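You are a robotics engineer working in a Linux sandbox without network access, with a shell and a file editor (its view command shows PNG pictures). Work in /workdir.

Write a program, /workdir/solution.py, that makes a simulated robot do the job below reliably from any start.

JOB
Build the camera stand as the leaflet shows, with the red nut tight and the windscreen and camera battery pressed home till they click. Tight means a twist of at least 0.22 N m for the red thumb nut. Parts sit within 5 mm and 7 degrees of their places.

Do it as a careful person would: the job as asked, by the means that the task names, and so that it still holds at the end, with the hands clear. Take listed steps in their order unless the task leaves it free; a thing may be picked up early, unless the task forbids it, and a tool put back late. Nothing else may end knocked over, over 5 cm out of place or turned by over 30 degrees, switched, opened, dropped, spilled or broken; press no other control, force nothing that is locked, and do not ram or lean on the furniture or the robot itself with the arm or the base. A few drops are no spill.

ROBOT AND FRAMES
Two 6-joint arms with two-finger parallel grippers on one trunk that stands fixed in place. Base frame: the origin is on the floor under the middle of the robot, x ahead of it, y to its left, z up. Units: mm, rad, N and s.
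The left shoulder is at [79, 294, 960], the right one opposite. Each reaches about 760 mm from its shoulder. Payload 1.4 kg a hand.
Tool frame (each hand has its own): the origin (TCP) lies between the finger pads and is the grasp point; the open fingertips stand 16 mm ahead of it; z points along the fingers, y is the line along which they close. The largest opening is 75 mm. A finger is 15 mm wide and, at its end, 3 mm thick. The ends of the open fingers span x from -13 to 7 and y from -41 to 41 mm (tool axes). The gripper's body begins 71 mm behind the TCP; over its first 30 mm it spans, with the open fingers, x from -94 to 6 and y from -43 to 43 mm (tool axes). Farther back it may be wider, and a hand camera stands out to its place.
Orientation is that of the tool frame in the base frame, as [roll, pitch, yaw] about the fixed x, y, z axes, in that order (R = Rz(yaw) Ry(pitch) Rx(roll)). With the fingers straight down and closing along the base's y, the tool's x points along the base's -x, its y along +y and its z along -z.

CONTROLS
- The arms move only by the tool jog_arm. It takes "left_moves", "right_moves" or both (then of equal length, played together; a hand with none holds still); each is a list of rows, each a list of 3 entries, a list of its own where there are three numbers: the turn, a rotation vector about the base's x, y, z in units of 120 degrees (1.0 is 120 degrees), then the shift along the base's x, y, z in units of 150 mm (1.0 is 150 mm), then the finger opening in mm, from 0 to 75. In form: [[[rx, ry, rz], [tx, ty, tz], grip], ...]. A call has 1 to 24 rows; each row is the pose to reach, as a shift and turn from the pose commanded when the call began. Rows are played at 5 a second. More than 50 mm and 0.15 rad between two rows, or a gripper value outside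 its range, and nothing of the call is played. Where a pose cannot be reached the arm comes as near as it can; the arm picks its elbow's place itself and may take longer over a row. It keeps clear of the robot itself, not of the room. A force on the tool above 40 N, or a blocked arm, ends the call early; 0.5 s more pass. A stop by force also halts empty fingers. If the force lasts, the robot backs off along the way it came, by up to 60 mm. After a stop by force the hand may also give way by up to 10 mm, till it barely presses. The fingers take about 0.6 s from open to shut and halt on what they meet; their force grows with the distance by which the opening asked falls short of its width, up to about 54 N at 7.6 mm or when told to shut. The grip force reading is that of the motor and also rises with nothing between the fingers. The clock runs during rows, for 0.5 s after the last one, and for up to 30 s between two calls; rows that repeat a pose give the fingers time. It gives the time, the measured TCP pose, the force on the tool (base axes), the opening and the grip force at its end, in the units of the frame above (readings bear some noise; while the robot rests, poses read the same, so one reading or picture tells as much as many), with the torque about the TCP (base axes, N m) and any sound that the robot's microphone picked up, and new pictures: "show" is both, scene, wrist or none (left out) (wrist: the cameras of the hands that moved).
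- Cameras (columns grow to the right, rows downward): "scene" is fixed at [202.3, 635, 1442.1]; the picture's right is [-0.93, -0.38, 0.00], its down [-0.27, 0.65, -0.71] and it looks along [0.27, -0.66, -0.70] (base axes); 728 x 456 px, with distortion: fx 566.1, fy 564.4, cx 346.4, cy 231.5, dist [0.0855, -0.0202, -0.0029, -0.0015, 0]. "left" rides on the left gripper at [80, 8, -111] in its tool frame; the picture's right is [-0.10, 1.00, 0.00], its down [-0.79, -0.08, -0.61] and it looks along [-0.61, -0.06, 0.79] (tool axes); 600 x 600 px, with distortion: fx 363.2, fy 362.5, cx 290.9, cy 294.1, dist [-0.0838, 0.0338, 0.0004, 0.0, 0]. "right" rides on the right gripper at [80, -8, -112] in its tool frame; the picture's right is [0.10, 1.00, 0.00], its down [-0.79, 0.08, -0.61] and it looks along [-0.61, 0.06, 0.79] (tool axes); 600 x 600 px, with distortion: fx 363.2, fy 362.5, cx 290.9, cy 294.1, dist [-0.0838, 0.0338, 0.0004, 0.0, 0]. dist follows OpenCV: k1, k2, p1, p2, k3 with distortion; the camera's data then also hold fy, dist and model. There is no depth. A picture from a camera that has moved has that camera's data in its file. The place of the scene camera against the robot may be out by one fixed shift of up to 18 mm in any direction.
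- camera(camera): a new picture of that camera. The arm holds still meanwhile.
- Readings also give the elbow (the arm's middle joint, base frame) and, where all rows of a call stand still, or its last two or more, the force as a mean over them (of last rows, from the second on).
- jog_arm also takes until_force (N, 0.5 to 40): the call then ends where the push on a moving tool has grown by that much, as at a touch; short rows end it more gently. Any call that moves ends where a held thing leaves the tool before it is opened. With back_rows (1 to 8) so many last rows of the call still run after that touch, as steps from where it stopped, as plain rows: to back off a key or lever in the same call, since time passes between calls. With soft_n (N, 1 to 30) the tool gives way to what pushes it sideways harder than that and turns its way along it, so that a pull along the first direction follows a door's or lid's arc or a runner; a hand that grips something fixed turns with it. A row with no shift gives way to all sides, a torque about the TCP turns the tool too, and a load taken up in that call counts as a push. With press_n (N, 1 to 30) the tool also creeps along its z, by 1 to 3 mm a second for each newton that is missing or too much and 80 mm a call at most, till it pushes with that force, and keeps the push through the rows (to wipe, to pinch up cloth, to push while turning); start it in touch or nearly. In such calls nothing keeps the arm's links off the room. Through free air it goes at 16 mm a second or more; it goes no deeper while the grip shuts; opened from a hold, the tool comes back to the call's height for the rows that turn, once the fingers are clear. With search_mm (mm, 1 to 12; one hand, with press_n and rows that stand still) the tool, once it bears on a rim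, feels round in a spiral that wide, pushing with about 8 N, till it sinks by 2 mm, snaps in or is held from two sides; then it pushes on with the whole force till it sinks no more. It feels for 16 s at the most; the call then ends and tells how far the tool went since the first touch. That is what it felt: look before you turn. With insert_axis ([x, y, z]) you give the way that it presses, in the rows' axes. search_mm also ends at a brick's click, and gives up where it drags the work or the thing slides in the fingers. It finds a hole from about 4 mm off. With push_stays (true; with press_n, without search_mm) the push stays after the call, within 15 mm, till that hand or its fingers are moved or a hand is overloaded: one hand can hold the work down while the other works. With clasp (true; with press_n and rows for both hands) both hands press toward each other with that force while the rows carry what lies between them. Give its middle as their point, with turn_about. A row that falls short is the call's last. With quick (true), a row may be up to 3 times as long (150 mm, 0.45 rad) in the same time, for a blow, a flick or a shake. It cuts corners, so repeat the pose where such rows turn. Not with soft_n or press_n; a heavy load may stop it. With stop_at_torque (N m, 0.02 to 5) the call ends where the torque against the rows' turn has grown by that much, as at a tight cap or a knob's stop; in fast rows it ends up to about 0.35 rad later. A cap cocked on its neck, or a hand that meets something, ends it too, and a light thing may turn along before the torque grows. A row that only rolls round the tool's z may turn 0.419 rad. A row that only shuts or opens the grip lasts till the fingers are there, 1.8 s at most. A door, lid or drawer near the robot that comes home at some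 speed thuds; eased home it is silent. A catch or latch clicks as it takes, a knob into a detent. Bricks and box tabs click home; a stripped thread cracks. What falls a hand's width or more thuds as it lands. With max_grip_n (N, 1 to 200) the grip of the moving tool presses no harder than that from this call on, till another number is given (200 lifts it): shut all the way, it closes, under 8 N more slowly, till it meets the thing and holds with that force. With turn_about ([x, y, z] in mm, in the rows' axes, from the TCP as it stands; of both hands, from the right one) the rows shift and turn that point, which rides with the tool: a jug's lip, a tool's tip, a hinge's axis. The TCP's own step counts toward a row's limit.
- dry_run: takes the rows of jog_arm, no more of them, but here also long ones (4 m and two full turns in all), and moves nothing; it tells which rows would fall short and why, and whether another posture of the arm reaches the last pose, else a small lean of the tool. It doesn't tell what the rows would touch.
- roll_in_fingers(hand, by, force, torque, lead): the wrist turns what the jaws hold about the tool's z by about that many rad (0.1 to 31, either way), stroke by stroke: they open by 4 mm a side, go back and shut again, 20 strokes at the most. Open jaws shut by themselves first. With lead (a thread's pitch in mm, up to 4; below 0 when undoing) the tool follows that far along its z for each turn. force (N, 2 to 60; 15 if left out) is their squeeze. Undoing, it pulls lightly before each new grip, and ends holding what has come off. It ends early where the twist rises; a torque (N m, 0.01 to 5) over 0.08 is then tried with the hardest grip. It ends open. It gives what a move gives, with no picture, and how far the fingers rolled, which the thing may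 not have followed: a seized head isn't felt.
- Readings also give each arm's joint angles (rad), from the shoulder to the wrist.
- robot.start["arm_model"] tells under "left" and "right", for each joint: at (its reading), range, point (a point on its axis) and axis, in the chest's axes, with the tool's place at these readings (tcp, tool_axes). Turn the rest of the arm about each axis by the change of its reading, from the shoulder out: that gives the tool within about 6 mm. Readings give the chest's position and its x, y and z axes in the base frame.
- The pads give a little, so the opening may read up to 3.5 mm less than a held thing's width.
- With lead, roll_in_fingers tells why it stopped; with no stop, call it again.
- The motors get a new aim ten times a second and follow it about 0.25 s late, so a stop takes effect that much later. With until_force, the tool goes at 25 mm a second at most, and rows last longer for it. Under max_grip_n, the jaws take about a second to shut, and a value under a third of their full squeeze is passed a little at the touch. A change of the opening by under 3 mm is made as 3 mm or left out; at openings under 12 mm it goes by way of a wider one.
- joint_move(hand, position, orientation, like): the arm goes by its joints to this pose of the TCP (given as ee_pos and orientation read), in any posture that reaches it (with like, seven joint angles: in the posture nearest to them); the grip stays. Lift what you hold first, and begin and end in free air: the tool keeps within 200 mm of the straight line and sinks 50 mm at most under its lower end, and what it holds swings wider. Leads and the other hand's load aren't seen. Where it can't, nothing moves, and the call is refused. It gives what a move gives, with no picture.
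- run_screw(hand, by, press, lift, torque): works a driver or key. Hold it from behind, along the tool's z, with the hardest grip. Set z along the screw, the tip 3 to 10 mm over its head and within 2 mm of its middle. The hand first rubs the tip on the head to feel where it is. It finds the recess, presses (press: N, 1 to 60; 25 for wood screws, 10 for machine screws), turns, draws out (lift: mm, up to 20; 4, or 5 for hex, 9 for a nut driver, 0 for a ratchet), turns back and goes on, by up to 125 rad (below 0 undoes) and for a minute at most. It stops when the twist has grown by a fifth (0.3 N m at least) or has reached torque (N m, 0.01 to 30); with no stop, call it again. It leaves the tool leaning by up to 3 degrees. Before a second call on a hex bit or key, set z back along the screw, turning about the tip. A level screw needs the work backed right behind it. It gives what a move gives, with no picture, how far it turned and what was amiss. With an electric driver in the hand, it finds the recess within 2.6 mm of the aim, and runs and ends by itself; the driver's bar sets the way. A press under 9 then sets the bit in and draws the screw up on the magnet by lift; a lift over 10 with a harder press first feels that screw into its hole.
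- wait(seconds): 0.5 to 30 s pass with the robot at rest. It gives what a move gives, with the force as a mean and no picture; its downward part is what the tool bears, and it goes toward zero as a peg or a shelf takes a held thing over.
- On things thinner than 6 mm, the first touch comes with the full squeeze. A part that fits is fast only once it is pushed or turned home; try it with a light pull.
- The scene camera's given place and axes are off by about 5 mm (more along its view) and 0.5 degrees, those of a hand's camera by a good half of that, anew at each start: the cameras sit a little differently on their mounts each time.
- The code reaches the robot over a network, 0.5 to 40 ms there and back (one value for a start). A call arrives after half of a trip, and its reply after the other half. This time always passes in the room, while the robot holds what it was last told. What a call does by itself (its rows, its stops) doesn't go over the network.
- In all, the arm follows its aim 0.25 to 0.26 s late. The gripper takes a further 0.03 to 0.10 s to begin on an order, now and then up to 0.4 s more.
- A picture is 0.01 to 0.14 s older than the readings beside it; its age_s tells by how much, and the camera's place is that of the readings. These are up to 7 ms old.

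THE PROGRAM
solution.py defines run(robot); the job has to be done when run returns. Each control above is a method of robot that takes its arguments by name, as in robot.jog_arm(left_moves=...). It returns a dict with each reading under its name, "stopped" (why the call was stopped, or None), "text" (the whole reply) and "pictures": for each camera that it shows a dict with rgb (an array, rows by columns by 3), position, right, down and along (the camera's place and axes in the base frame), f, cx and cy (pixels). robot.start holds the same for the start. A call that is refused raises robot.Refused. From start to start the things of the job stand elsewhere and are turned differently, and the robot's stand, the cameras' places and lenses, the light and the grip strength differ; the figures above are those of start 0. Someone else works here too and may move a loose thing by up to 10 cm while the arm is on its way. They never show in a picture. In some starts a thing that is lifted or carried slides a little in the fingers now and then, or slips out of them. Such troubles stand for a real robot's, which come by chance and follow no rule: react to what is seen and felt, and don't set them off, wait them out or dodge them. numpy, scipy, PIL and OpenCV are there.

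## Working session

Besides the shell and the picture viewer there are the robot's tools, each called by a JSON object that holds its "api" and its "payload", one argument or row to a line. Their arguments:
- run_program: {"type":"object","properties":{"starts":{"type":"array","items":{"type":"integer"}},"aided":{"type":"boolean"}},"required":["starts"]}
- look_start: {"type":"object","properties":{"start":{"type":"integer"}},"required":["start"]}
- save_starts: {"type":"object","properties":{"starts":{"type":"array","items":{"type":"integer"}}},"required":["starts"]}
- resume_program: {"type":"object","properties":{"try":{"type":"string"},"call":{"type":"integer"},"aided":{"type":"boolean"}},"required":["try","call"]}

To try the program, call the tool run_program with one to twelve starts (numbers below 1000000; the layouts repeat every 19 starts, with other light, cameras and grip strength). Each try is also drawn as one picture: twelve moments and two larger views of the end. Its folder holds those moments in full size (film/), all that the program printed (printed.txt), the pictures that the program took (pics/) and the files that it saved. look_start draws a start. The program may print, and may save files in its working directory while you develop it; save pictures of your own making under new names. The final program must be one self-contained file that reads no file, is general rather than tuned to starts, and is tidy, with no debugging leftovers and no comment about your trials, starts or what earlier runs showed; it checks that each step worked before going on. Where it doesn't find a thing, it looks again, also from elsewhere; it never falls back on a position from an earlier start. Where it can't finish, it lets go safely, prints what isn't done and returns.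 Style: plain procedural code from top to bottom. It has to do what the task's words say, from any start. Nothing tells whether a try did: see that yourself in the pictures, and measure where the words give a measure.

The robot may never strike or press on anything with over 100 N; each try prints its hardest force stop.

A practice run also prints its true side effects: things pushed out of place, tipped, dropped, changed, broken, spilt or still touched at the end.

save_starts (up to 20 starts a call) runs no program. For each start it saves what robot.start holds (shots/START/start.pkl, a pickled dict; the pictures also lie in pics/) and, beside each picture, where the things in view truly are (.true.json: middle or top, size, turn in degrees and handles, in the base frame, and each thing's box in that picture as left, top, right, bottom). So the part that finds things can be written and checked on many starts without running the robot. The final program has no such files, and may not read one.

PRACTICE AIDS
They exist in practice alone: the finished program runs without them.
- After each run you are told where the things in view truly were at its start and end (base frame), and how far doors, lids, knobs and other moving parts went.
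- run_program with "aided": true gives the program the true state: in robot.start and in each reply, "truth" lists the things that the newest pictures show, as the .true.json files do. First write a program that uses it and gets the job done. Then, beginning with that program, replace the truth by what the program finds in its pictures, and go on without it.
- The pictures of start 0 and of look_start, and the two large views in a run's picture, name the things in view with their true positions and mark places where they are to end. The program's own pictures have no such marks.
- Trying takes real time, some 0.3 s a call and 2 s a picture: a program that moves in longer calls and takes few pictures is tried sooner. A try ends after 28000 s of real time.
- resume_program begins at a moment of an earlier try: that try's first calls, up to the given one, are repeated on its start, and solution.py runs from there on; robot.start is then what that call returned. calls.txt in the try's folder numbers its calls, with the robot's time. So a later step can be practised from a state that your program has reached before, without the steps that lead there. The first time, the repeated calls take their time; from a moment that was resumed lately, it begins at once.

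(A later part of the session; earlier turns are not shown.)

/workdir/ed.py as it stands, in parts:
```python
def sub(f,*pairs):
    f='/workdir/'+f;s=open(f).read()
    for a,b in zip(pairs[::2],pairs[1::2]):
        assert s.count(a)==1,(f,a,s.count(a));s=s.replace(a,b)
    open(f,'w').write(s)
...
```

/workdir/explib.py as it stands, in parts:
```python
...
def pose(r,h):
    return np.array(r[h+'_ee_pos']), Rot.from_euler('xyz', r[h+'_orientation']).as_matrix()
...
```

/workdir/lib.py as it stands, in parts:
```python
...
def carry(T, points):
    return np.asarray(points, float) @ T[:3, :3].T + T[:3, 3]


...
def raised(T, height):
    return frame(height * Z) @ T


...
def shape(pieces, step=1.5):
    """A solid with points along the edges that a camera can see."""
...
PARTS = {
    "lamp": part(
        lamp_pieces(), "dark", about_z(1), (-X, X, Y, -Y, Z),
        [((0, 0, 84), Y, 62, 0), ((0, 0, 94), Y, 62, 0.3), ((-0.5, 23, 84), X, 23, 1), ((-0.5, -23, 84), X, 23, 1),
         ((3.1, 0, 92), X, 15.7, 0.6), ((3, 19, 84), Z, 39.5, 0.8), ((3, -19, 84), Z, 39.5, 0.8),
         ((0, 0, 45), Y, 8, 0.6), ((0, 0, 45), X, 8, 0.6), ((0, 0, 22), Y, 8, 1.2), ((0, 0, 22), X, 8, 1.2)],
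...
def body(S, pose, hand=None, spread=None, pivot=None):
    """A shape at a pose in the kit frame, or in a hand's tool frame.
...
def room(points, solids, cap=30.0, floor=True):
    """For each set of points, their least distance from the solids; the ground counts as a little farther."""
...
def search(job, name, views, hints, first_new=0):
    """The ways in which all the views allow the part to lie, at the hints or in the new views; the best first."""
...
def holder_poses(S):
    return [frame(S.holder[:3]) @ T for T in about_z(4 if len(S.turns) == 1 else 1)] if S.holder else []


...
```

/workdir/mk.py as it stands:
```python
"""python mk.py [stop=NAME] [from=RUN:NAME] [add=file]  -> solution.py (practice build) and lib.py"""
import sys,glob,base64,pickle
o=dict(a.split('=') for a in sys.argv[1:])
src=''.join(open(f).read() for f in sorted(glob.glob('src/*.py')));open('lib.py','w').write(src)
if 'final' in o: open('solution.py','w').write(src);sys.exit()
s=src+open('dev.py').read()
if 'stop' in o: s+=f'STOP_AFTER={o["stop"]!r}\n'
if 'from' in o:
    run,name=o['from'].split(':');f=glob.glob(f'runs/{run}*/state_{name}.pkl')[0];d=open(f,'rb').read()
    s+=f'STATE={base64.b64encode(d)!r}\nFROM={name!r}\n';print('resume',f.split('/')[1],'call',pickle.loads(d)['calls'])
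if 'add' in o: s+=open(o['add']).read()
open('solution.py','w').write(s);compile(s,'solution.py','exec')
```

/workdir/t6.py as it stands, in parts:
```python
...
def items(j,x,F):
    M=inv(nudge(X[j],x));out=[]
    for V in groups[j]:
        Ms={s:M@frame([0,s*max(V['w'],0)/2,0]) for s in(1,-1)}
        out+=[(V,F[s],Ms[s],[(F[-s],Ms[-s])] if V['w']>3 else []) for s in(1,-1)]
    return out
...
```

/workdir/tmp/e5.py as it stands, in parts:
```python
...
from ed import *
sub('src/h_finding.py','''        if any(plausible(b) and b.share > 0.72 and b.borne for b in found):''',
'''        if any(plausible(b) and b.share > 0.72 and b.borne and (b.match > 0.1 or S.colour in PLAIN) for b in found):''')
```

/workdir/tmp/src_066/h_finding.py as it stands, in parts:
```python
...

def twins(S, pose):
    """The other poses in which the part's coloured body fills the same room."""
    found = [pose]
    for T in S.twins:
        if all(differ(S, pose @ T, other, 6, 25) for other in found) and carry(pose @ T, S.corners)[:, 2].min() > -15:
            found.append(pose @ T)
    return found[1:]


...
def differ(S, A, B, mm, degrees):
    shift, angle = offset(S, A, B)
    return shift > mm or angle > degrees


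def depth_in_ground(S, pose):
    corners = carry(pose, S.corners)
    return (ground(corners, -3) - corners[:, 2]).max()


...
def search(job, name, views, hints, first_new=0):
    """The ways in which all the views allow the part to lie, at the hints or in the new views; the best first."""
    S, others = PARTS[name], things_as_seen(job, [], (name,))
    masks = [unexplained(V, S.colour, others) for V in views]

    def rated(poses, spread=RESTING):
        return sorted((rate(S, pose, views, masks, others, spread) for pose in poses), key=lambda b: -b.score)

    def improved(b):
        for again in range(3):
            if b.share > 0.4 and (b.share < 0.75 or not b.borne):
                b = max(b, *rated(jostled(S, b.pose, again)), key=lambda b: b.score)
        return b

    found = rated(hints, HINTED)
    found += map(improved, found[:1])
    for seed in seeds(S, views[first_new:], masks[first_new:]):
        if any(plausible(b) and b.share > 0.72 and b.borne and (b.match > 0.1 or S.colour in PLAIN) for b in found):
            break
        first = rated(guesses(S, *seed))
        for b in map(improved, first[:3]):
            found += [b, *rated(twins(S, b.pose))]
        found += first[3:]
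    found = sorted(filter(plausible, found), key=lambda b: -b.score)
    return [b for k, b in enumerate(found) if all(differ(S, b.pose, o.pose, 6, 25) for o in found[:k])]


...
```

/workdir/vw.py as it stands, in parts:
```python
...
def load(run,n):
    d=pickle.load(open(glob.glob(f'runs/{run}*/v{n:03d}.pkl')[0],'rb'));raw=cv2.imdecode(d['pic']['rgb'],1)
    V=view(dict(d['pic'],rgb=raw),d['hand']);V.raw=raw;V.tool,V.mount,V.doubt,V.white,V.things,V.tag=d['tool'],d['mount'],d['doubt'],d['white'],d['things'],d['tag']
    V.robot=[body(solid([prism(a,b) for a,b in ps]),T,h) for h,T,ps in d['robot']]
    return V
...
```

```bash
cd /workdir && cat dev.py; ls runs/066_start312/*.pkl; grep -h "adopt camera" runs/06[26]_*/log.txt runs/057_*/log.txt 2>/dev/null | cut -c1-140 | head -70
```

```text
# ======== practice only ========
import pickle, time, traceback, os, base64, sys
np.set_printoptions(precision=1, suppress=True, linewidth=220)
LOGF = open("log.txt", "w", buffering=1)
DEV = SimpleNamespace(calls=0, time=0, job=None, n=0, depth=0, views=[], last=None)
def say(*a): print(f"[{DEV.calls} {DEV.time:.0f}s]" + " " * DEV.depth, *a, file=LOGF)
def short(s): return "(%.1f %.1f %.1f|%.1f %.1f %.1f)" % (*s[:3], *np.degrees(s[3:6]))
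class Spy:
    def __init__(s, robot): s.r = robot; s.start = robot.start; s.Refused = robot.Refused
    def __getattr__(s, k):
        f = getattr(s.r, k)
        def g(**kw):
            r = f(**kw); DEV.calls += 1; DEV.time = r.get("time", DEV.time); DEV.last = r
            if k != "camera":
                extra = [l for l in r["text"].split("\n") if not l.startswith(("left_", "right_", "chest", "time", "left joints", "right joints"))]
                opts = {a: b for a, b in kw.items() if not a.endswith("_moves")}
                h = "left" if "left_moves" in kw or kw.get("hand") == "left" else "right"
                if extra or r["stopped"]:
                    say("   >", k, h, opts, "F", r.get(h + "_wrist_force"), "T", r.get(h + "_wrist_torque"), "w", r.get(h + "_width"), r.get(h + "_gripper_force"), "|", extra)
            return r
        return g
def traced(name, tell):
    f = globals()[name]
    def g(*a, **k):
        say(name, tell(*a, **k)); DEV.depth += 0
        try: return f(*a, **k)
        finally: DEV.depth -= 1
    globals()[name] = g
def tilt_of(T): return "p%s tilt%.0f az%.0f" % (T[:3, 3], np.degrees(np.arccos(-T[2, 2])), np.degrees(np.arctan2(T[1, 2], T[0, 2])))
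traced("take", lambda job, hand, name, grasp, width, slant=np.eye(4), excess=3: f"{name} {hand.name} w{width}{' PINCH' * (excess > 3)} slant{np.degrees(rotvec(slant)).round()}{slant[2, 3]:.0f} {tilt_of(place_of(job, job.things[name]) @ grasp)} grasp {grasp[:3, 3]} {grasp[:3, 2]}")
traced("put_in", lambda job, name: f"{name} {tilt_of(seat_of(job, name) @ inv(job.things[name].pose))}")
traced("set_down", lambda job, hand, pose: f"{pose[:3, 3]}")
traced("hand_over", lambda job, giver, grasp, width, meeting: f"{tilt_of(meeting @ inv(job.things[giver.load].pose))}")
traced("let_go", lambda job, hand: f"F {hand.force} slack {short(apart(hand.read, hand.aim))}")
_play = play
PLAYS = open("plays.pkl", "wb")
def play(job, hand, poses, *a, **k):
    try: return _play(job, hand, poses, *a, **k)
    finally:
        pickle.dump(dict(call=DEV.calls, hand=hand.name, aim=hand.aim, last=poses[-1], read=hand.read, force=hand.force, torque=hand.torque, load=hand.load, width=hand.width,
                         joints=DEV.last.get(hand.name + "_joint angles"), still=len(poses) > 1 and np.allclose(poses[-1], poses[-2])), PLAYS); PLAYS.flush()
_view = view
def view(picture, hand):
    V = _view(picture, hand); V.raw = picture["rgb"]; V.pic = {k: v for k, v in picture.items() if k != "rgb"}
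    return V
def draw(V, items, centre, half, px=260):
    c = pixels(V, np.array(centre, float)); hw = half * 363 / np.linalg.norm(lens_pose(V)[:3, 3] - centre); sc = px / (2 * hw)
    up = pixels(V, np.array(centre, float) + Z) - c; a = np.degrees(np.arctan2(up[0], -up[1]))
    A = cv2.getRotationMatrix2D((float(c[0]), float(c[1])), a, sc); A[:, 2] += px / 2 - c
    im = cv2.warpAffine((255 * (V.raw[:, :, ::-1] / 255.) ** 0.7).astype(np.uint8), A, (px, px), flags=cv2.INTER_CUBIC)
    for S, T in items:
        i = edges_in_sight(V, S, T, [(o.shape, body_pose(V, o), 1) for o in V.robot])[::2]
        for u in pixels(V, carry(T, S.P[i])) @ A[:, :2].T + A[:, 2]: cv2.circle(im, (int(u[0] * 8), int(u[1] * 8)), 4, (255, 0, 255), -1, cv2.LINE_AA, 3)
    return im
def keep_view(V, job, tag):
    DEV.n += 1
    things = {n: (b.hand, b.pose, place_of(job, b)) for n, b in job.things.items() if n in PARTS}
    pickle.dump(dict(pic=dict(V.pic, rgb=cv2.imencode(".png", V.raw)[1]), hand=V.hand, tool=V.tool, mount=V.mount, doubt=V.doubt, things=things, white=V.white, tag=tag,
                     robot=[(o.hand, o.pose, [(p["low"], p["high"]) for p in o.shape.pieces]) for o in V.robot]), open("v%03d.pkl" % DEV.n, "wb"))
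_observe = observe
def observe(job, hands, spreads):
    before = [tool_pose(h) for h in hands]
    views, bodies = _observe(job, hands, spreads)
    ims = []
    for V in views:
        keep_view(V, job, list(spreads))
        poses = [(b.shape, next(W.tool for W in views if W.hand == b.hand) @ b.pose if b.hand else b.pose) for b in bodies.values()][::-1]
        S, T = poses[0]
        ims.append(draw(V, poses, carry(T, S.middle) if len(views) == 1 else (T[:3, 3] * 2 + carry(T, S.middle)) / 3, min(S.radius + 15, 60)))
    cv2.imwrite("o%03d.jpg" % DEV.n, np.hstack(ims))
    say(f"o{DEV.n:03d}", " ".join(f"{V.hand[0]} kit{V.share:.2f} {short(apart(T, V.tool))}" for V, T in zip(views, before)), " ".join(f"{n} {b.share:.2f}/{b.seen} {short(b.went)}" for n, b in bodies.items()))
    return views, bodies
_misfit = misfit
def misfit(job, hands, name, height):
    pose, step = _misfit(job, hands, name, height); say("misfit", height, short(step), "F", hands[0].force); return pose, step
_home_in = home_in
def home_in(job, hand, pose, tip, **k):
    c = DEV.calls; _home_in(job, hand, pose, tip, **k); say("home_in", DEV.calls - c, short(apart(tool_pose(hand) @ frame(tip), pose @ frame(tip))))
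_sink = sink
def sink(job, hand, home):
    c = DEV.calls; r = _sink(job, hand, home); say("sink", DEV.calls - c, "reached %.1f" % r, short(apart(home, tool_pose(hand))), "F", hand.force); return r
_leaning = leaning
def leaning(hand, pose, tip, force):
    if force: say("  lean", force, "tip", carry(tool_pose(hand), tip), "F", hand.force)
    return _leaning(hand, pose, tip, force)
_twist_on = twist_on
def twist_on(hand):
    t = _twist_on(hand); say("  twist %.2f w %.1f" % (t, hand.width)); return t
traced("press_home", lambda job, name, s: name)
traced("hunt", lambda job, name, views=(): name)
traced("put_aside", lambda job, hand: hand.load)
_adopt = adopt
def adopt(job, name, found):
    _adopt(job, name, found); b = found[0]; say("  adopt", name, carry(b.pose, b.shape.middle), "up", b.pose[2, :3], "%.2f %.2f %d" % (b.share, b.match, b.seen), [round(float(b.score)) for b in found[:3]])
_look_at = look_at
def look_at(job, points, *a):
    V = _look_at(job, points, *a); keep_view(V, job, "look_at"); say("  look_at v%03d" % DEV.n, V.hand, points.mean(0), "kit %.2f" % V.share); return V
def attempt(job, step, *arguments):
    try:
        step(job, *arguments); return True
    except (Trouble, job.robot.Refused, ValueError, LookupError, cv2.error) as trouble:
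        say("TROUBLE", *[f"{f.name}:{f.lineno}" for f in traceback.extract_tb(sys.exc_info()[2]) if f.name != "g"][1:], repr(trouble)); print(f"[{DEV.calls}] {trouble}"[:110]); return False
_hollow_match = hollow_match; DEV.hollow = []
def hollow_match(V, S, pose, others):
    h = _hollow_match(V, S, pose, others); DEV.hollow.append(round(float(h), 1)); return h
_make_sure = make_sure
def make_sure(job, name):
    b = job.things[name]; r = [round(float(s)) for s, _ in b.rivals]; T = b.pose; c = DEV.calls; _make_sure(job, name); say("make_sure", name, r, DEV.hollow, "calls", DEV.calls - c, "changed", differ(b.shape, T, b.pose, 6, 25))
traced("shake", lambda job, hand, tip, radius: f"{radius} slack {short(apart(hand.read, hand.aim))} F {hand.force}")
def snapshot(job, tag):
    state = dict(hands=job.hands, things={n: {k: v for k, v in vars(b).items() if k != "shape"} for n, b in job.things.items() if n in PARTS}, calls=DEV.calls, n=DEV.n,
                 more={k: v for k, v in vars(job).items() if k not in ("robot", "hands", "things", "views")})
    pickle.dump(state, open(f"state_{tag}.pkl", "wb")); say("STATE", tag, DEV.calls)
_mount = mount
def mount(job, name, tries):
    snapshot(job, name + (str(tries) if tries else "")); _mount(job, name, tries + RESUMED.pop(name, 0))
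    say("DONE", name, "offset %.1f mm %.1f deg" % offset(PARTS[name], job.things[name].pose, seat_of(job, name)))
    if name == STOP_AFTER: raise SystemExit
RESUMED = {}
_search = search
def search(job, name, views, *a):
    if not DEV.views: DEV.views = list(views)
    return _search(job, name, views, *a)
_survey = survey
def survey(job):
    DEV.job = job
    if STATE is None:
        DEV.views = []; _survey(job); views = DEV.views
        for V in views: keep_view(V, job, "survey")
        say("survey", " ".join("%.2f" % V.share for V in views), "missing", [n for n in PARTS if n not in job.things])
        return views
    st = pickle.loads(base64.b64decode(STATE))
    job.hands = st["hands"]; job.things = {n: SimpleNamespace(shape=PARTS[n], **d) for n, d in st["things"].items()}; vars(job).update(st["more"]); DEV.calls = st["calls"]; DEV.n = st["n"]
    if FROM[-1].isdigit(): RESUMED[FROM[:-1]] = int(FROM[-1])
_run = run
def run(robot):
    t = time.time()
    try: _run(Spy(robot)); snapshot(DEV.job, 'end')
    except SystemExit: snapshot(DEV.job, 'end')
    except Exception:
        say(*[f"{f.name}:{f.lineno}" for f in traceback.extract_tb(sys.exc_info()[2])], repr(sys.exc_info()[1])); print(repr(sys.exc_info()[1]))
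        if DEV.job: snapshot(DEV.job, "end")
    say("END real %.0f s" % (time.time() - t))
STATE, FROM, STOP_AFTER = None, None, None
runs/066_start312/plays.pkl
runs/066_start312/state_arm.pkl
runs/066_start312/state_battery.pkl
runs/066_start312/state_camera.pkl
runs/066_start312/state_camera1.pkl
runs/066_start312/state_camera2.pkl
runs/066_start312/state_diffuser.pkl
runs/066_start312/state_end.pkl
runs/066_start312/state_lamp.pkl
runs/066_start312/state_microphone.pkl
runs/066_start312/state_nut.pkl
runs/066_start312/state_post.pkl
runs/066_start312/state_windscreen.pkl
runs/066_start312/v001.pkl
runs/066_start312/v002.pkl
runs/066_start312/v003.pkl
runs/066_start312/v004.pkl
runs/066_start312/v005.pkl
runs/066_start312/v006.pkl
runs/066_start312/v007.pkl
runs/066_start312/v008.pkl
runs/066_start312/v009.pkl
runs/066_start312/v010.pkl
runs/066_start312/v011.pkl
runs/066_start312/v012.pkl
runs/066_start312/v013.pkl
runs/066_start312/v014.pkl
runs/066_start312/v015.pkl
runs/066_start312/v016.pkl
runs/066_start312/v017.pkl
runs/066_start312/v018.pkl
runs/066_start312/v019.pkl
runs/066_start312/v020.pkl
runs/066_start312/v021.pkl
runs/066_start312/v022.pkl
runs/066_start312/v023.pkl
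runs/066_start312/v024.pkl
runs/066_start312/v025.pkl
runs/066_start312/v026.pkl
runs/066_start312/v027.pkl
runs/066_start312/v028.pkl
runs/066_start312/v029.pkl
runs/066_start312/v030.pkl
runs/066_start312/v031.pkl
runs/066_start312/v032.pkl
runs/066_start312/v033.pkl
runs/066_start312/v034.pkl
runs/066_start312/v035.pkl
runs/066_start312/v036.pkl
runs/066_start312/v037.pkl
runs/066_start312/v038.pkl
runs/066_start312/v039.pkl
runs/066_start312/v040.pkl
runs/066_start312/v041.pkl
runs/066_start312/v042.pkl
runs/066_start312/v043.pkl
runs/066_start312/v044.pkl
runs/066_start312/v045.pkl
runs/066_start312/v046.pkl
runs/066_start312/v047.pkl
runs/066_start312/v048.pkl
runs/066_start312/v049.pkl
runs/066_start312/v050.pkl
runs/066_start312/v051.pkl
runs/066_start312/v052.pkl
runs/066_start312/v053.pkl
runs/066_start312/v054.pkl
runs/066_start312/v055.pkl
runs/066_start312/v056.pkl
runs/066_start312/v057.pkl
runs/066_start312/v058.pkl
runs/066_start312/v059.pkl
runs/066_start312/v060.pkl
runs/066_start312/v061.pkl
runs/066_start312/v062.pkl
runs/066_start312/v063.pkl
runs/066_start312/v064.pkl
runs/066_start312/v065.pkl
runs/066_start312/v066.pkl
runs/066_start312/v067.pkl
runs/066_start312/v068.pkl
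runs/066_start312/v069.pkl
runs/066_start312/v070.pkl
runs/066_start312/v071.pkl
runs/066_start312/v072.pkl
runs/066_start312/v073.pkl
runs/066_start312/v074.pkl
runs/066_start312/v075.pkl
runs/066_start312/v076.pkl
runs/066_start312/v077.pkl
runs/066_start312/v078.pkl
runs/066_start312/v079.pkl
runs/066_start312/v080.pkl
runs/066_start312/v081.pkl
runs/066_start312/v082.pkl
runs/066_start312/v083.pkl
runs/066_start312/v084.pkl
runs/066_start312/v085.pkl
runs/066_start312/v086.pkl
runs/066_start312/v087.pkl
runs/066_start312/v088.pkl
runs/066_start312/v089.pkl
runs/066_start312/v090.pkl
runs/066_start312/v091.pkl
runs/066_start312/v092.pkl
runs/066_start312/v093.pkl
runs/066_start312/v094.pkl
runs/066_start312/v095.pkl
runs/066_start312/v096.pkl
runs/066_start312/v097.pkl
runs/066_start312/v098.pkl
runs/066_start312/v099.pkl
runs/066_start312/v100.pkl
runs/066_start312/v101.pkl
runs/066_start312/v102.pkl
runs/066_start312/v103.pkl
runs/066_start312/v104.pkl
runs/066_start312/v105.pkl
runs/066_start312/v106.pkl
runs/066_start312/v107.pkl
runs/066_start312/v108.pkl
runs/066_start312/v109.pkl
runs/066_start312/v110.pkl
runs/066_start312/v111.pkl
runs/066_start312/v112.pkl
runs/066_start312/v113.pkl
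runs/066_start312/v114.pkl
runs/066_start312/v115.pkl
runs/066_start312/v116.pkl
runs/066_start312/v117.pkl
runs/066_start312/v118.pkl
runs/066_start312/v119.pkl
runs/066_start312/v120.pkl
runs/066_start312/v121.pkl
runs/066_start312/v122.pkl
runs/066_start312/v123.pkl
runs/066_start312/v124.pkl
runs/066_start312/v125.pkl
runs/066_start312/v126.pkl
runs/066_start312/v127.pkl
runs/066_start312/v128.pkl
runs/066_start312/v129.pkl
runs/066_start312/v130.pkl
runs/066_start312/v131.pkl
runs/066_start312/v132.pkl
runs/066_start312/v133.pkl
runs/066_start312/v134.pkl
runs/066_start312/v135.pkl
runs/066_start312/v136.pkl
runs/066_start312/v137.pkl
runs/066_start312/v138.pkl
runs/066_start312/v139.pkl
runs/066_start312/v140.pkl
runs/066_start312/v141.pkl
runs/066_start312/v142.pkl
runs/066_start312/v143.pkl
runs/066_start312/v144.pkl
[23 111s]   adopt camera [ -39.6 -176.9   29.2] up [-0.  0.  1.] 0.85 0.86 1632 [1996, 1622, 1417]
[19 52s]   adopt camera [-140.2 -157.4   29.1] up [ 0. -0.  1.] 0.83 0.82 1265 [1425, 1171, 1065]
[18 51s]   adopt camera [-134.    -3.5   29.3] up [0. 0. 1.] 0.85 0.73 963 [969, 857, 721]
[17 48s]   adopt camera [-126.   -71.6   29.1] up [ 0. -0.  1.] 0.87 0.74 1477 [1561, 1208, 1164]
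[18 48s]   adopt camera [-134.9 -156.7   29.3] up [ 0. -0.  1.] 0.84 0.76 984 [1028, 884, 711]
[19 54s]   adopt camera [-157.4  -62.1   29.1] up [0. 0. 1.] 0.91 0.78 914 [1043, 894, 818]
[19 51s]   adopt camera [-129.7  -37.2   29.2] up [-0. -0.  1.] 0.84 0.72 1048 [1045, 1026, 866]
[23 114s]   adopt camera [ -39.3 -177.2   29.1] up [-0.  0.  1.] 0.90 0.75 1639 [1947, 1675, 1376]
[19 52s]   adopt camera [-140.4 -157.    29.1] up [-0. -0.  1.] 0.88 0.88 1385 [1533, 1410, 1235]
[19 52s]   adopt camera [-129.8  -36.7   29.1] up [-0. -0.  1.] 0.87 0.60 986 [965, 939, 732]
[23 94s]   adopt camera [ -39.  -177.3   51.1] up [-0.1 -0.  -1. ] 0.62 0.61 1514 [1085, 1010, 987]
[410 1064s]   adopt camera [-114.6  158.5   29.4] up [-0. -0. -1.] 0.88 0.69 339 [339, 256, 256]
[412 1071s]   adopt camera [-114.3  158.7   29.6] up [-0. -0. -1.] 0.88 0.76 687 [730, 550, 424]
[25 125s]   adopt camera [-140.2 -157.6   29.1] up [-0. -0.  1.] 0.83 0.93 1886 [1825, 1503, 1316]
[28 147s]   adopt camera [-140.1 -157.5   29. ] up [ 0. -0.  1.] 0.84 0.94 2451 [2310, 1833, 1443]
```

```bash
cd /workdir && cat vw.py st.py k7.py | head -70; python mk.py >/dev/null; python - <<'E'
import pickle,glob
for f in sorted(glob.glob('runs/066_start312/v0[01]*.pkl'))[:12]:
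    d=pickle.load(open(f,'rb'));print(f[-8:],d['hand'],d['tag'],list(d['things']))
E
```

```text
from lib import *
import pickle,glob,sys
np.set_printoptions(precision=2,suppress=True,linewidth=200)
def load(run,n):
    d=pickle.load(open(glob.glob(f'runs/{run}*/v{n:03d}.pkl')[0],'rb'));raw=cv2.imdecode(d['pic']['rgb'],1)
    V=view(dict(d['pic'],rgb=raw),d['hand']);V.raw=raw;V.tool,V.mount,V.doubt,V.white,V.things,V.tag=d['tool'],d['mount'],d['doubt'],d['white'],d['things'],d['tag']
    V.robot=[body(solid([prism(a,b) for a,b in ps]),T,h) for h,T,ps in d['robot']]
    return V
def crop(V,centre,half,px=340,items=(),gamma=.7):
    centre=np.array(centre,float);c=pixels(V,centre);hw=half*363/np.linalg.norm(lens_pose(V)[:3,3]-centre);sc=px/(2*hw)
    up=pixels(V,centre+Z)-c;A=cv2.getRotationMatrix2D((float(c[0]),float(c[1])),np.degrees(np.arctan2(up[0],-up[1])),sc);A[:,2]+=px/2-c
    im=cv2.warpAffine((255*(V.raw[:,:,::-1]/255.)**gamma).astype(np.uint8),A,(px,px),flags=cv2.INTER_CUBIC)
    for S,T in items:
        i=edges_in_sight(V,S,T,[(o.shape,body_pose(V,o),1) for o in V.robot])[::2]
        for u in pixels(V,carry(T,S.P[i]))@A[:,:2].T+A[:,2]: cv2.circle(im,(int(u[0]*8),int(u[1]*8)),4,(255,0,255),-1,cv2.LINE_AA,3)
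    return im
def sheet(ims,c=3):
    c=min(c,len(ims));ims=list(ims)
    while len(ims)%c: ims.append(0*ims[0])
    cv2.imwrite('tmp/m.png',np.vstack([np.hstack(ims[i:i+c]) for i in range(0,len(ims),c)]))
if __name__=='__main__':
    sheet([cv2.resize(load(sys.argv[1],int(n)).raw[::-1,::-1,::-1],(400,400),interpolation=cv2.INTER_AREA) for n in sys.argv[2:]])
from lib import *
import lib,pickle,glob,sys,time
np.set_printoptions(precision=2,suppress=True,linewidth=200)
def state(run,tag):
    st=pickle.load(open(glob.glob(f'runs/{run}*/state_{tag}.pkl')[0],'rb'))
    job=SimpleNamespace(robot=None,hands=st['hands'],things={n:SimpleNamespace(shape=PARTS[n],**d) for n,d in st['things'].items()});vars(job).update(st['more'])
    return job
def tilt_of(T): return "p%s tilt%.0f az%.0f" % (T[:3, 3].round(0), np.degrees(np.arccos(-T[2, 2])), np.degrees(np.arctan2(T[1, 2], T[0, 2])))
def why(job,hand,T,width,lift,by,skip):
    solids=obstacles(job,hand,skip,False)
    qs=[postures_for(hand,t[None]) for t in (T,backed(T,APPROACH),raised(T,lift))]
    return tilt_of(T),'q',qs[0][0],'margin',[round(leeway(q)[0],2) for q in qs],'free',[round(clearance(hand,q,solids,opened(width,by))[0],1) for q in qs]
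"""python k7.py RUN PART v1 v2 ... : search on saved views"""
from vw import *
import time
def find(run,name,ns,show=True):
    views=[load(run,n) for n in ns];job=SimpleNamespace(hands={},things={n:body(PARTS[n],t[2]) for n,t in views[0].things.items() if n!=name})
    t=time.time();f=search(job,name,views,holder_poses(PARTS[name]))
    print(run,name,ns,'%.0fs'%(time.time()-t),*['\n     %s up %s %.2f/%.2f/%d area %d patch %d borne %d score %d'%(carry(b.pose,b.shape.middle).round(1),b.pose[2,:3].round(2),b.share,b.match,b.seen,b.area,b.patch,b.borne,b.score) for b in f[:2]])
    return views,f
if __name__=='__main__':
  if len(sys.argv)>1: find(sys.argv[1],sys.argv[2],[int(a) for a in sys.argv[3:]])
  else:
    for s,name,nss in ((100,'diffuser',[[27],[27,28]]),(101,'diffuser',[[19],[19,20]]),(103,'diffuser',[[24],[24,25]]),(102,'microphone',[[40],[44],[49],[51],[56],[58]]),(104,'microphone',[[41],[41,42],[43],[49,50],[54,55]]),(106,'microphone',[[35],[36],[41,42]]),(107,'microphone',[[33],[34],[38,39],[43],[44],[46,47]])):
        for ns in nss: find(f'030_start{s}',name,ns)
v001.pkl left look_at ['post', 'microphone', 'diffuser', 'nut', 'arm', 'windscreen', 'battery']
v002.pkl left look_at ['post', 'microphone', 'diffuser', 'nut', 'arm', 'windscreen', 'battery', 'lamp']
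v003.pkl left survey ['post', 'microphone', 'diffuser', 'nut', 'arm', 'windscreen', 'battery', 'lamp', 'camera']
v004.pkl left survey ['post', 'microphone', 'diffuser', 'nut', 'arm', 'windscreen', 'battery', 'lamp', 'camera']
v005.pkl left survey ['post', 'microphone', 'diffuser', 'nut', 'arm', 'windscreen', 'battery', 'lamp', 'camera']
v006.pkl right survey ['post', 'microphone', 'diffuser', 'nut', 'arm', 'windscreen', 'battery', 'lamp', 'camera']
v007.pkl right survey ['post', 'microphone', 'diffuser', 'nut', 'arm', 'windscreen', 'battery', 'lamp', 'camera']
v008.pkl right survey ['post', 'microphone', 'diffuser', 'nut', 'arm', 'windscreen', 'battery', 'lamp', 'camera']
v009.pkl right survey ['post', 'microphone', 'diffuser', 'nut', 'arm', 'windscreen', 'battery', 'lamp', 'camera']
v010.pkl left ['lamp'] ['post', 'microphone', 'diffuser', 'nut', 'arm', 'windscreen', 'battery', 'lamp', 'camera']
v011.pkl left ['lamp'] ['post', 'microphone', 'diffuser', 'nut', 'arm', 'windscreen', 'battery', 'lamp', 'camera']
v012.pkl left ['lamp'] ['post', 'microphone', 'diffuser', 'nut', 'arm', 'windscreen', 'battery', 'lamp', 'camera']
```

```bash
cd /workdir && cat > k24.py <<'E'
from vw import *
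import lib
run=sys.argv[1];name='camera'
views=[load(run,n) for n in range(3,10)];job=SimpleNamespace(hands={},things={n:body(PARTS[n],t[2]) for n,t in views[0].things.items() if n!=name})
_rate=lib.rate
def rate(S,pose,*a,**k):
    b=_rate(S,pose,*a,**k)
    print(sys._getframe(3).f_code.co_name,carry(pose,S.middle).round(0),pose[2,:3].round(1),'->',carry(b.pose,S.middle).round(0),b.pose[2,:3].round(1),'yaw %.0f'%np.degrees(np.arctan2(b.pose[1,0],b.pose[0,0])),'%.2f %.2f %d %d %.0f'%(b.share,b.match,b.seen,b.borne,b.score)) if b.share>0.5 else 0
    return b
lib.rate=rate
f=lib.search(job,name,views,holder_poses(PARTS[name]))
print([(carry(b.pose,b.shape.middle).round(0),round(b.score)) for b in f[:3]])
E
python k24.py 066_start312 | cut -c1-150 | tail -50
```

```text
improved [ -33. -181.   36.] [ 0.  0. -1.] -> [ -35. -180.   42.] [-0.  0. -1.] yaw -26 0.52 0.66 1548 0 1008
improved [ -37. -177.   43.] [-0.1 -0.  -1. ] -> [ -39. -177.   50.] [-0.1  0.  -1. ] yaw -25 0.61 0.62 1516 0 1069
improved [ -40. -174.   51.] [-0.2  0.2 -0.9] -> [ -39. -177.   51.] [-0.1  0.1 -1. ] yaw -26 0.52 0.59 1557 0 918
improved [ -40. -181.   52.] [-0.2  0.1 -1. ] -> [ -39. -177.   51.] [-0.1 -0.  -1. ] yaw -25 0.62 0.61 1514 0 1085
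improved [ -38. -181.   53.] [-0.1 -0.  -1. ] -> [ -39. -177.   51.] [-0.1 -0.  -1. ] yaw -25 0.58 0.59 1541 0 1014
improved [ -35. -177.   54.] [-0.2 -0.1 -1. ] -> [ -37. -178.   51.] [-0.2 -0.  -1. ] yaw -25 0.56 0.55 1643 0 984
search [ -39. -177.   51.] [ 0.1  0.  -1. ] -> [ -39. -177.   51.] [ 0. -0. -1.] yaw 155 0.67 0.50 1359 0 974
search [ -39. -177.   51.] [-0.   0.1 -1. ] -> [ -39. -177.   51.] [ 0.  0. -1.] yaw -115 0.67 0.50 1359 0 974
search [ -39. -177.   51.] [ 0.  -0.1 -1. ] -> [ -39. -177.   50.] [-0. -0. -1.] yaw 65 0.66 0.46 1435 0 932
improved [ -42. -178.   26.] [-0.  -1.   0.1] -> [ -44. -176.   31.] [ 0.  -1.   0.1] yaw -114 0.53 0.51 1381 0 888
improved [ -37. -173.   21.] [ 0.1 -1.   0.2] -> [ -42. -176.   25.] [ 0.  -1.   0.1] yaw -115 0.51 0.52 1272 0 848
improved [ -41. -173.   23.] [-0.1 -1.   0.1] -> [ -44. -175.   31.] [-0.  -1.   0.1] yaw -114 0.55 0.52 1274 0 892
improved [ -46. -178.   23.] [-0. -1.  0.] -> [ -45. -176.   30.] [ 0.  -1.   0.1] yaw -112 0.53 0.53 1267 0 874
improved [ -46. -173.   32.] [-0.1 -1.   0.1] -> [ -48. -173.   37.] [ 0. -1.  0.] yaw -114 0.64 0.52 1298 0 987
improved [ -47. -176.   29.] [-0.1 -1.   0.1] -> [ -48. -174.   36.] [ 0.  -1.   0.1] yaw -115 0.59 0.53 1282 0 942
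improved [ -47. -176.   31.] [ 0.1 -1.  -0.1] -> [ -48. -176.   34.] [ 0.1 -1.   0. ] yaw -111 0.50 0.52 1289 0 815
improved [ -50. -170.   38.] [ 0.2 -1.  -0.1] -> [ -50. -173.   39.] [ 0.  -1.   0.1] yaw -115 0.62 0.50 1289 0 931
improved [ -50. -176.   39.] [ 0.1 -1.  -0.1] -> [ -49. -173.   38.] [ 0. -1.  0.] yaw -116 0.59 0.52 1295 0 928
improved [ -48. -177.   40.] [-0.  -1.  -0.1] -> [ -50. -173.   40.] [ 0.  -1.  -0.1] yaw -113 0.60 0.49 1302 0 898
improved [ -45. -173.   41.] [-0.1 -1.  -0.1] -> [ -48. -173.   41.] [ 0.  -1.  -0.3] yaw -115 0.52 0.47 1317 0 794
search [ -48. -173.   37.] [-0.  1.  0.] -> [ -49. -173.   38.] [-0.  1.  0.] yaw 66 0.62 0.47 1374 0 925
search [ -48. -173.   37.] [-1. -0.  0.] -> [ -48. -173.   38.] [-1. -0. -0.] yaw -179 0.59 -0.04 1587 0 284
search [ -48. -173.   37.] [1. 0. 0.] -> [ -48. -173.   37.] [1. 0. 0.] yaw 149 0.65 0.52 1298 0 1010
improved [ -35. -181.   30.] [-0.   0.1 -1. ] -> [ -35. -180.   34.] [-0.   0.1 -1. ] yaw -115 0.51 0.56 1651 0 894
improved [ -37. -177.   35.] [ 0.2  0.3 -0.9] -> [ -39. -178.   39.] [ 0.2  0.2 -1. ] yaw -119 0.53 0.53 1479 0 888
improved [ -35. -184.   37.] [-0.1  0.2 -1. ] -> [ -35. -180.   36.] [-0.1  0.1 -1. ] yaw -115 0.52 0.54 1730 0 909
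search [ -35. -180.   36.] [ 0.1 -0.1  1. ] -> [ -31. -181.   30.] [0.1 0.  1. ] yaw 155 0.53 0.35 1433 1 801
[(array([ -39., -177.,   51.]), 1085), (array([ -48., -173.,   37.]), 1010), (array([ -48., -173.,   37.]), 987)]
```

```bash
cd /workdir && sed -n 112,128p src/b_models.py; python - <<'E'
from lib import *
S=PARTS['camera'];print(S.core,S.middle,len(S.twins))
E
sed -i 's/if b.share>0.5 else 0/if b.share>0.5 or b.pose[2,2]>0.8 else 0/' k24.py; python k24.py 066_start312 | cut -c1-150 | grep -v improved | head -40
```

```text
    holes = [mark(outline, normal) for z, normal in ((14.6, Z), (0, -Z))
             for outline in (square(6.1, 6.1, z), ring(13.4, 24, z, (-80, 0)))]
    return [painted(p, "blue") for p in pieces] + holes


def part(pieces, colour, turns, rests, grips, **more):
    """A part looks the same after each of its turns, and can lie with any of its rests' sides down.

    Its ways are the turns with which it would go into its seat, rightly or wrongly.
    A grip is a point between the fingertips, the axis along which they close, the width there and a cost.
    """
    S = shape(pieces)
    S.colour, S.turns, S.grips, S.skin = colour, turns, grips, skin(pieces, 4)
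    S.rests = [lying(S, down) for down in rests]
    core = solid([p for p in pieces if p.get("colour") == colour])
    S.core, sides = core.middle, np.ptp(core.corners, axis=0)
    S.twins = [frame(S.core, R) @ frame(-S.core) for R in Rotation.create_group("O").as_matrix()
[ 0.  0. 29.] [ 0.  0. 29.] 8
search [ -90. -165.   31.] [0. 0. 1.] -> [ -89. -163.   30.] [ 0. -0.  1.] yaw -4 0.36 -0.34 1262 1 5
search [ -90. -165.   31.] [0. 0. 1.] -> [ -90. -164.   33.] [-0. -0.  1.] yaw 88 0.41 -0.41 1316 1 29
search [ -90. -165.   31.] [0. 0. 1.] -> [ -89. -164.   30.] [-0.   0.1  1. ] yaw 178 0.43 -0.36 1235 1 67
search [ -90. -165.   31.] [0. 0. 1.] -> [ -90. -164.   32.] [ 0. -0.  1.] yaw -92 0.43 -0.39 1439 1 65
search [ -30. -174.   29.] [0. 0. 1.] -> [ -30. -175.   29.] [0. 0. 1.] yaw 43 0.31 0.28 1716 1 370
search [ -30. -174.   29.] [0. 0. 1.] -> [ -29. -175.   30.] [-0.1 -0.1  1. ] yaw 130 0.27 0.32 1631 1 359
search [ -30. -174.   29.] [0. 0. 1.] -> [ -31. -176.   29.] [ 0. -0.  1.] yaw -136 0.33 0.32 1461 1 459
search [ -30. -174.   29.] [0. 0. 1.] -> [ -29. -175.   30.] [0.1 0.  1. ] yaw -53 0.31 0.38 1721 1 497
search [ -39. -177.   51.] [-0.1  0.   1. ] -> [ -40. -177.   46.] [-0.1 -0.1  1. ] yaw -25 0.39 0.26 1578 0 392
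search [ -39. -177.   51.] [ 0.1 -0.   1. ] -> [ -40. -176.   44.] [0.1 0.  1. ] yaw 156 0.47 0.31 1350 0 553
search [ -39. -177.   51.] [ 0.1  0.  -1. ] -> [ -39. -177.   51.] [ 0. -0. -1.] yaw 155 0.67 0.50 1359 0 974
search [ -39. -177.   51.] [-0.   0.1 -1. ] -> [ -39. -177.   51.] [ 0.  0. -1.] yaw -115 0.67 0.50 1359 0 974
search [ -39. -177.   51.] [ 0.  -0.1 -1. ] -> [ -39. -177.   50.] [-0. -0. -1.] yaw 65 0.66 0.46 1435 0 932
search [ -39. -177.   51.] [-0.  -0.1  1. ] -> [ -41. -176.   49.] [ 0.  -0.1  1. ] yaw -115 0.35 0.25 1348 0 323
search [ -39. -177.   51.] [0.  0.1 1. ] -> [ -41. -176.   50.] [-0.   0.1  1. ] yaw 64 0.36 0.24 1424 0 316
search [ -48. -173.   37.] [-0.  1.  0.] -> [ -49. -173.   38.] [-0.  1.  0.] yaw 66 0.62 0.47 1374 0 925
search [ -48. -173.   37.] [-1. -0.  0.] -> [ -48. -173.   38.] [-1. -0. -0.] yaw -179 0.59 -0.04 1587 0 284
search [ -48. -173.   37.] [1. 0. 0.] -> [ -48. -173.   37.] [1. 0. 0.] yaw 149 0.65 0.52 1298 0 1010
search [ -35. -180.   36.] [-0.1 -0.1  1. ] -> [ -39. -178.   32.] [ 0.  -0.3  1. ] yaw -115 0.48 0.42 1501 1 838
search [ -35. -180.   36.] [0.1 0.1 1. ] -> [ -39. -178.   32.] [-0.   0.2  1. ] yaw 65 0.47 0.37 1554 1 784
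search [ -35. -180.   36.] [ 0.1 -0.1  1. ] -> [ -31. -181.   30.] [0.1 0.  1. ] yaw 155 0.53 0.35 1433 1 801
search [ -35. -180.   36.] [-0.1  0.1  1. ] -> [ -32. -181.   31.] [-0.2 -0.   1. ] yaw -25 0.46 0.27 1741 1 640
search [196. 422.  24.] [0. 0. 1.] -> [195. 426.  25.] [0. 0. 1.] yaw 103 0.24 0.24 589 1 82
search [176. 431.  24.] [0. 0. 1.] -> [175. 430.  25.] [-0.1 -0.1  1. ] yaw -16 0.29 0.20 454 1 79
search [173. 435.  24.] [0. 0. 1.] -> [174. 436.  25.] [ 0.  -0.1  1. ] yaw 47 0.32 0.26 392 1 98
search [170. 442.  24.] [0. 0. 1.] -> [170. 444.  24.] [-0. -0.  1.] yaw 40 0.27 0.31 377 1 91
search [196. 424.  24.] [0. 0. 1.] -> [195. 426.  25.] [0. 0. 1.] yaw 104 0.24 0.20 589 1 63
search [176. 431.  24.] [0. 0. 1.] -> [175. 430.  25.] [-0.1 -0.1  1. ] yaw -16 0.29 0.21 454 1 80
[(array([ -39., -177.,   51.]), 1085), (array([ -48., -173.,   37.]), 1010), (array([ -48., -173.,   37.]), 987)]
```

```bash
cd /workdir && cp lib.py lib_old.py && python - <<'E'
from ed import sub
sub('src/h_finding.py','''def twins(S, pose):
    """The other poses in which the part's coloured body fills the same room."""
    found = [pose]
    for T in S.twins:
        if all(differ(S, pose @ T, other, 6, 25) for other in found) and carry(pose @ T, S.corners)[:, 2].min() > -15:
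            found.append(pose @ T)
    return found[1:]
''','''def twins(S, pose, borne):
    """The other poses in which the part's coloured body fills the same room; on the ground, if nothing bears it."""
    found = [pose]
    for T in S.twins:
        if all(differ(S, pose @ T, other, 6, 25) for other in found) and carry(pose @ T, S.corners)[:, 2].min() > -15:
            found.append(pose @ T)
    return [T if borne else raised(T, depth_in_ground(S, T)) for T in found[1:]]
''','rated(twins(S, b.pose))','rated(twins(S, b.pose, b.borne))')
E
python mk.py >/dev/null; cat > k25.py <<'E'
from vw import *
import lib,lib_old,time,os
runs=sys.argv[1:]
for run in runs:
    ns=[]
    for n in range(1,22):
        f=glob.glob(f'runs/{run}/v{n:03d}.pkl')
        if f and pickle.load(open(f[0],'rb'))['tag']=='survey': ns.append(n)
    views=[load(run+'/../'+run,n) if 0 else load(run,n) for n in ns];out=[]
    for name in PARTS:
        res=[]
        for L in (0,1):
            lib.twins=(lambda S,p,b:TW(S,p,True)) if L==0 and 'TW' in globals() else globals().setdefault('TW',lib.twins)
            if L==0: lib.twins=lambda S,p,b:TW(S,p,True)
            job=SimpleNamespace(hands={},things={n:body(PARTS[n],t[2]) for n,t in views[0].things.items() if n!=name})
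            f=lib.search(job,name,views,holder_poses(PARTS[name]));res.append(f[0] if f else None)
        a,b=res
        if (a is None)!=(b is None) or a is not None and differ(PARTS[name],a.pose,b.pose,2,5):
            out.append(name+' '+' -> '.join('none' if x is None else '%s %s %.2f %d %.0f'%(carry(x.pose,x.shape.middle).round(0),x.pose[2,:3].round(1),x.share,x.borne,x.score) for x in res))
    print(run,len(ns),out,flush=True)
E
(timeout 560 python k25.py $(ls runs | grep ^066_ | head -6) > tmp/a.txt 2>&1 & timeout 560 python k25.py $(ls runs | grep ^066_ | tail -6) > tmp/b.txt 2>&1; wait); cat tmp/a.txt tmp/b.txt; rm lib_old.py; sed -i 's/import lib,lib_old,/import lib,/' k25.py
```

```text
066_start274 7 []
066_start275 7 []
066_start280 7 []
066_start284 7 []
066_start287 7 []
066_start291 7 []
066_start292 7 []
066_start293 7 []
066_start294 7 []
066_start311 7 []
066_start312 7 ['camera [ -39. -177.   51.] [-0.1 -0.  -1. ] 0.62 0 1085 -> [ -40. -177.   29.] [-0. -0.  1.] 0.86 1 1824']
066_start313 7 []
```

```bash
cd /workdir; for s in 294 313; do grep -n -m1 -B6 -A14 "TROUBLE" runs/066_start$s/log.txt | cut -c1-210; echo; done
```

```text
9-[19 52s]   adopt camera [-140.4 -157.    29.1] up [-0. -0.  1.] 0.88 0.88 1385 [1533, 1410, 1235]
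10-[19 52s] survey 0.86 0.92 0.94 0.82 0.89 0.88 0.86 missing []
11-[19 52s] STATE lamp 19
12-[19 52s] make_sure lamp [1595, 1291] [] calls 0 changed False
13-[19 52s] take lamp left w62.0 slant[-5. -0. 19.]-0 p[149.4 114.9  19.7] tilt16 az77 grasp [ 7.4  0.  82. ] [-1.   0.   0.3]
14-[22 89s] o008 l kit0.89 (-4.9 -5.5 -5.2|-0.2 -0.6 0.1) lamp 0.94/243 (-0.0 -0.0 -0.2|0.1 0.1 -0.0)
15:[26 96s] TROUBLE mount:2567 mount:2411 bring_home:2325 pick_up:1993 take:1903 Trouble('the left hand did not get hold of the lamp')
16-[26 96s] STATE lamp1 26
17-[30 100s] hunt lamp
18-[32 104s]   look_at v009 left [143.1  85.8  11.5] kit 0.90
19-[32 104s]   adopt lamp [139.6  91.4  15.2] up [ 1. -0. -0.] 0.80 0.95 389 [472]
20-[34 108s]   look_at v010 left [144.7 114.3  14. ] kit 0.94
21-[34 108s]   adopt lamp [141.1  91.9  11.9] up [ 1.  0. -0.] 0.87 0.98 600 [791]
22-[34 108s] make_sure lamp [791] [] calls 0 changed False
23-[34 108s] take lamp left w8.0 slant[6. 0. 0.]0 p[128.2  58.   23.5] tilt30 az68 grasp [11.   0.  15.6] [-0.9  0.   0.5]
24-[36 143s] o011 l kit0.92 (-0.4 1.7 -0.0|0.1 -0.2 0.2) lamp 0.86/260 (-0.0 0.0 -0.0|0.2 0.2 0.1)
25-[42 151s] o012 l kit0.85 (-0.8 -0.5 -0.8|-0.0 -0.0 -0.0) lamp 0.94/90 (0.0 0.0 -0.1|0.0 0.0 0.0)
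26-[42 151s] hand_over p[-92.3  89.7 166.3] tilt68 az-73
27-[45 163s] o013 l kit0.95 (-0.7 -2.0 0.9|-0.3 0.0 -0.3) lamp 0.97/90 (0.2 0.0 -0.3|0.0 0.0 0.0)
28-[45 163s] take lamp right w39.5 slant[0. 0. 0.]0 p[-125.3   52.8  110. ] tilt77 az89 grasp [ -3.7 -22.8  84. ] [0.9 0.5 0. ]
29-[48 170s] o014 r kit0.85 (2.0 -1.6 0.2|0.1 -0.3 -0.6) lamp 0.96/538 (-0.1 -0.2 0.1|0.0 0.0 0.0)

15-[28 147s]   adopt camera [-140.1 -157.5   29. ] up [ 0. -0.  1.] 0.84 0.94 2451 [2310, 1833, 1443]
16-[28 147s] survey 0.83 0.91 0.87 0.82 0.87 0.88 0.86 missing []
17-[28 147s] STATE lamp 28
18-[28 147s] make_sure lamp [1648, 1294] [] calls 0 changed False
19-[29 181s] take lamp left w62.0 slant[-5. -0. 19.]-0 p[150.1 115.3  19.7] tilt15 az76 grasp [ 7.4  0.  82. ] [-1.   0.   0.3]
20-[32 188s] o012 l kit0.85 (-2.1 -0.3 -1.9|0.0 0.3 0.0) lamp 0.91/302 (-0.0 0.0 -0.2|0.1 0.2 -0.0)
21:[36 194s] TROUBLE mount:2567 mount:2411 bring_home:2325 pick_up:1993 take:1903 Trouble('the left hand did not get hold of the lamp')
22-[36 194s] STATE lamp1 36
23-[40 198s] hunt lamp
24-[42 202s]   look_at v013 left [143.5  85.7  13.2] kit 0.83
25-[42 202s]   adopt lamp [141.1  88.8  12.1] up [ 1. -0.  0.] 0.81 0.98 389 [484]
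26-[44 205s]   look_at v014 left [144.  112.1  11.8] kit 0.90
27-[44 205s]   adopt lamp [141.6  89.2  11.7] up [ 1.  0. -0.] 0.88 0.99 632 [830]
28-[44 205s] make_sure lamp [830] [] calls 0 changed False
29-[44 205s] take lamp left w8.0 slant[-6.  0.  0.]0 p[132.5  57.2  24.5] tilt15 az73 grasp [12.3  0.  18.7] [-1.   0.   0.3]
30-[46 234s] o015 l kit0.88 (-1.0 1.4 -0.7|0.1 0.1 0.3) lamp 0.98/244 (-0.0 -0.0 0.4|-0.7 0.1 -0.0)
31-[52 242s] o016 l kit0.85 (-1.8 0.0 -1.3|0.1 0.1 0.1) lamp 0.96/184 (-0.1 0.1 0.2|0.4 0.2 0.1)
32-[52 242s] hand_over p[ -76.7 -317.8  137.9] tilt83 az-84
33-[55 252s] o017 l kit0.00 (0.0 0.0 0.0|0.0 0.0 0.0) lamp 0.97/183 (-0.0 0.0 0.0|0.1 0.0 0.0)
34-[55 252s] take lamp right w39.5 slant[0. 0. 0.]0 p[-134.5 -355.1  130.1] tilt64 az93 grasp [ -3.7 -22.8  84. ] [0.9 0.5 0. ]
35-[58 259s] o018 r kit0.85 (0.4 -1.2 -1.1|-0.1 -0.3 -0.1) lamp 0.96/529 (-0.0 -0.1 0.2|0.0 -0.0 0.0)
```

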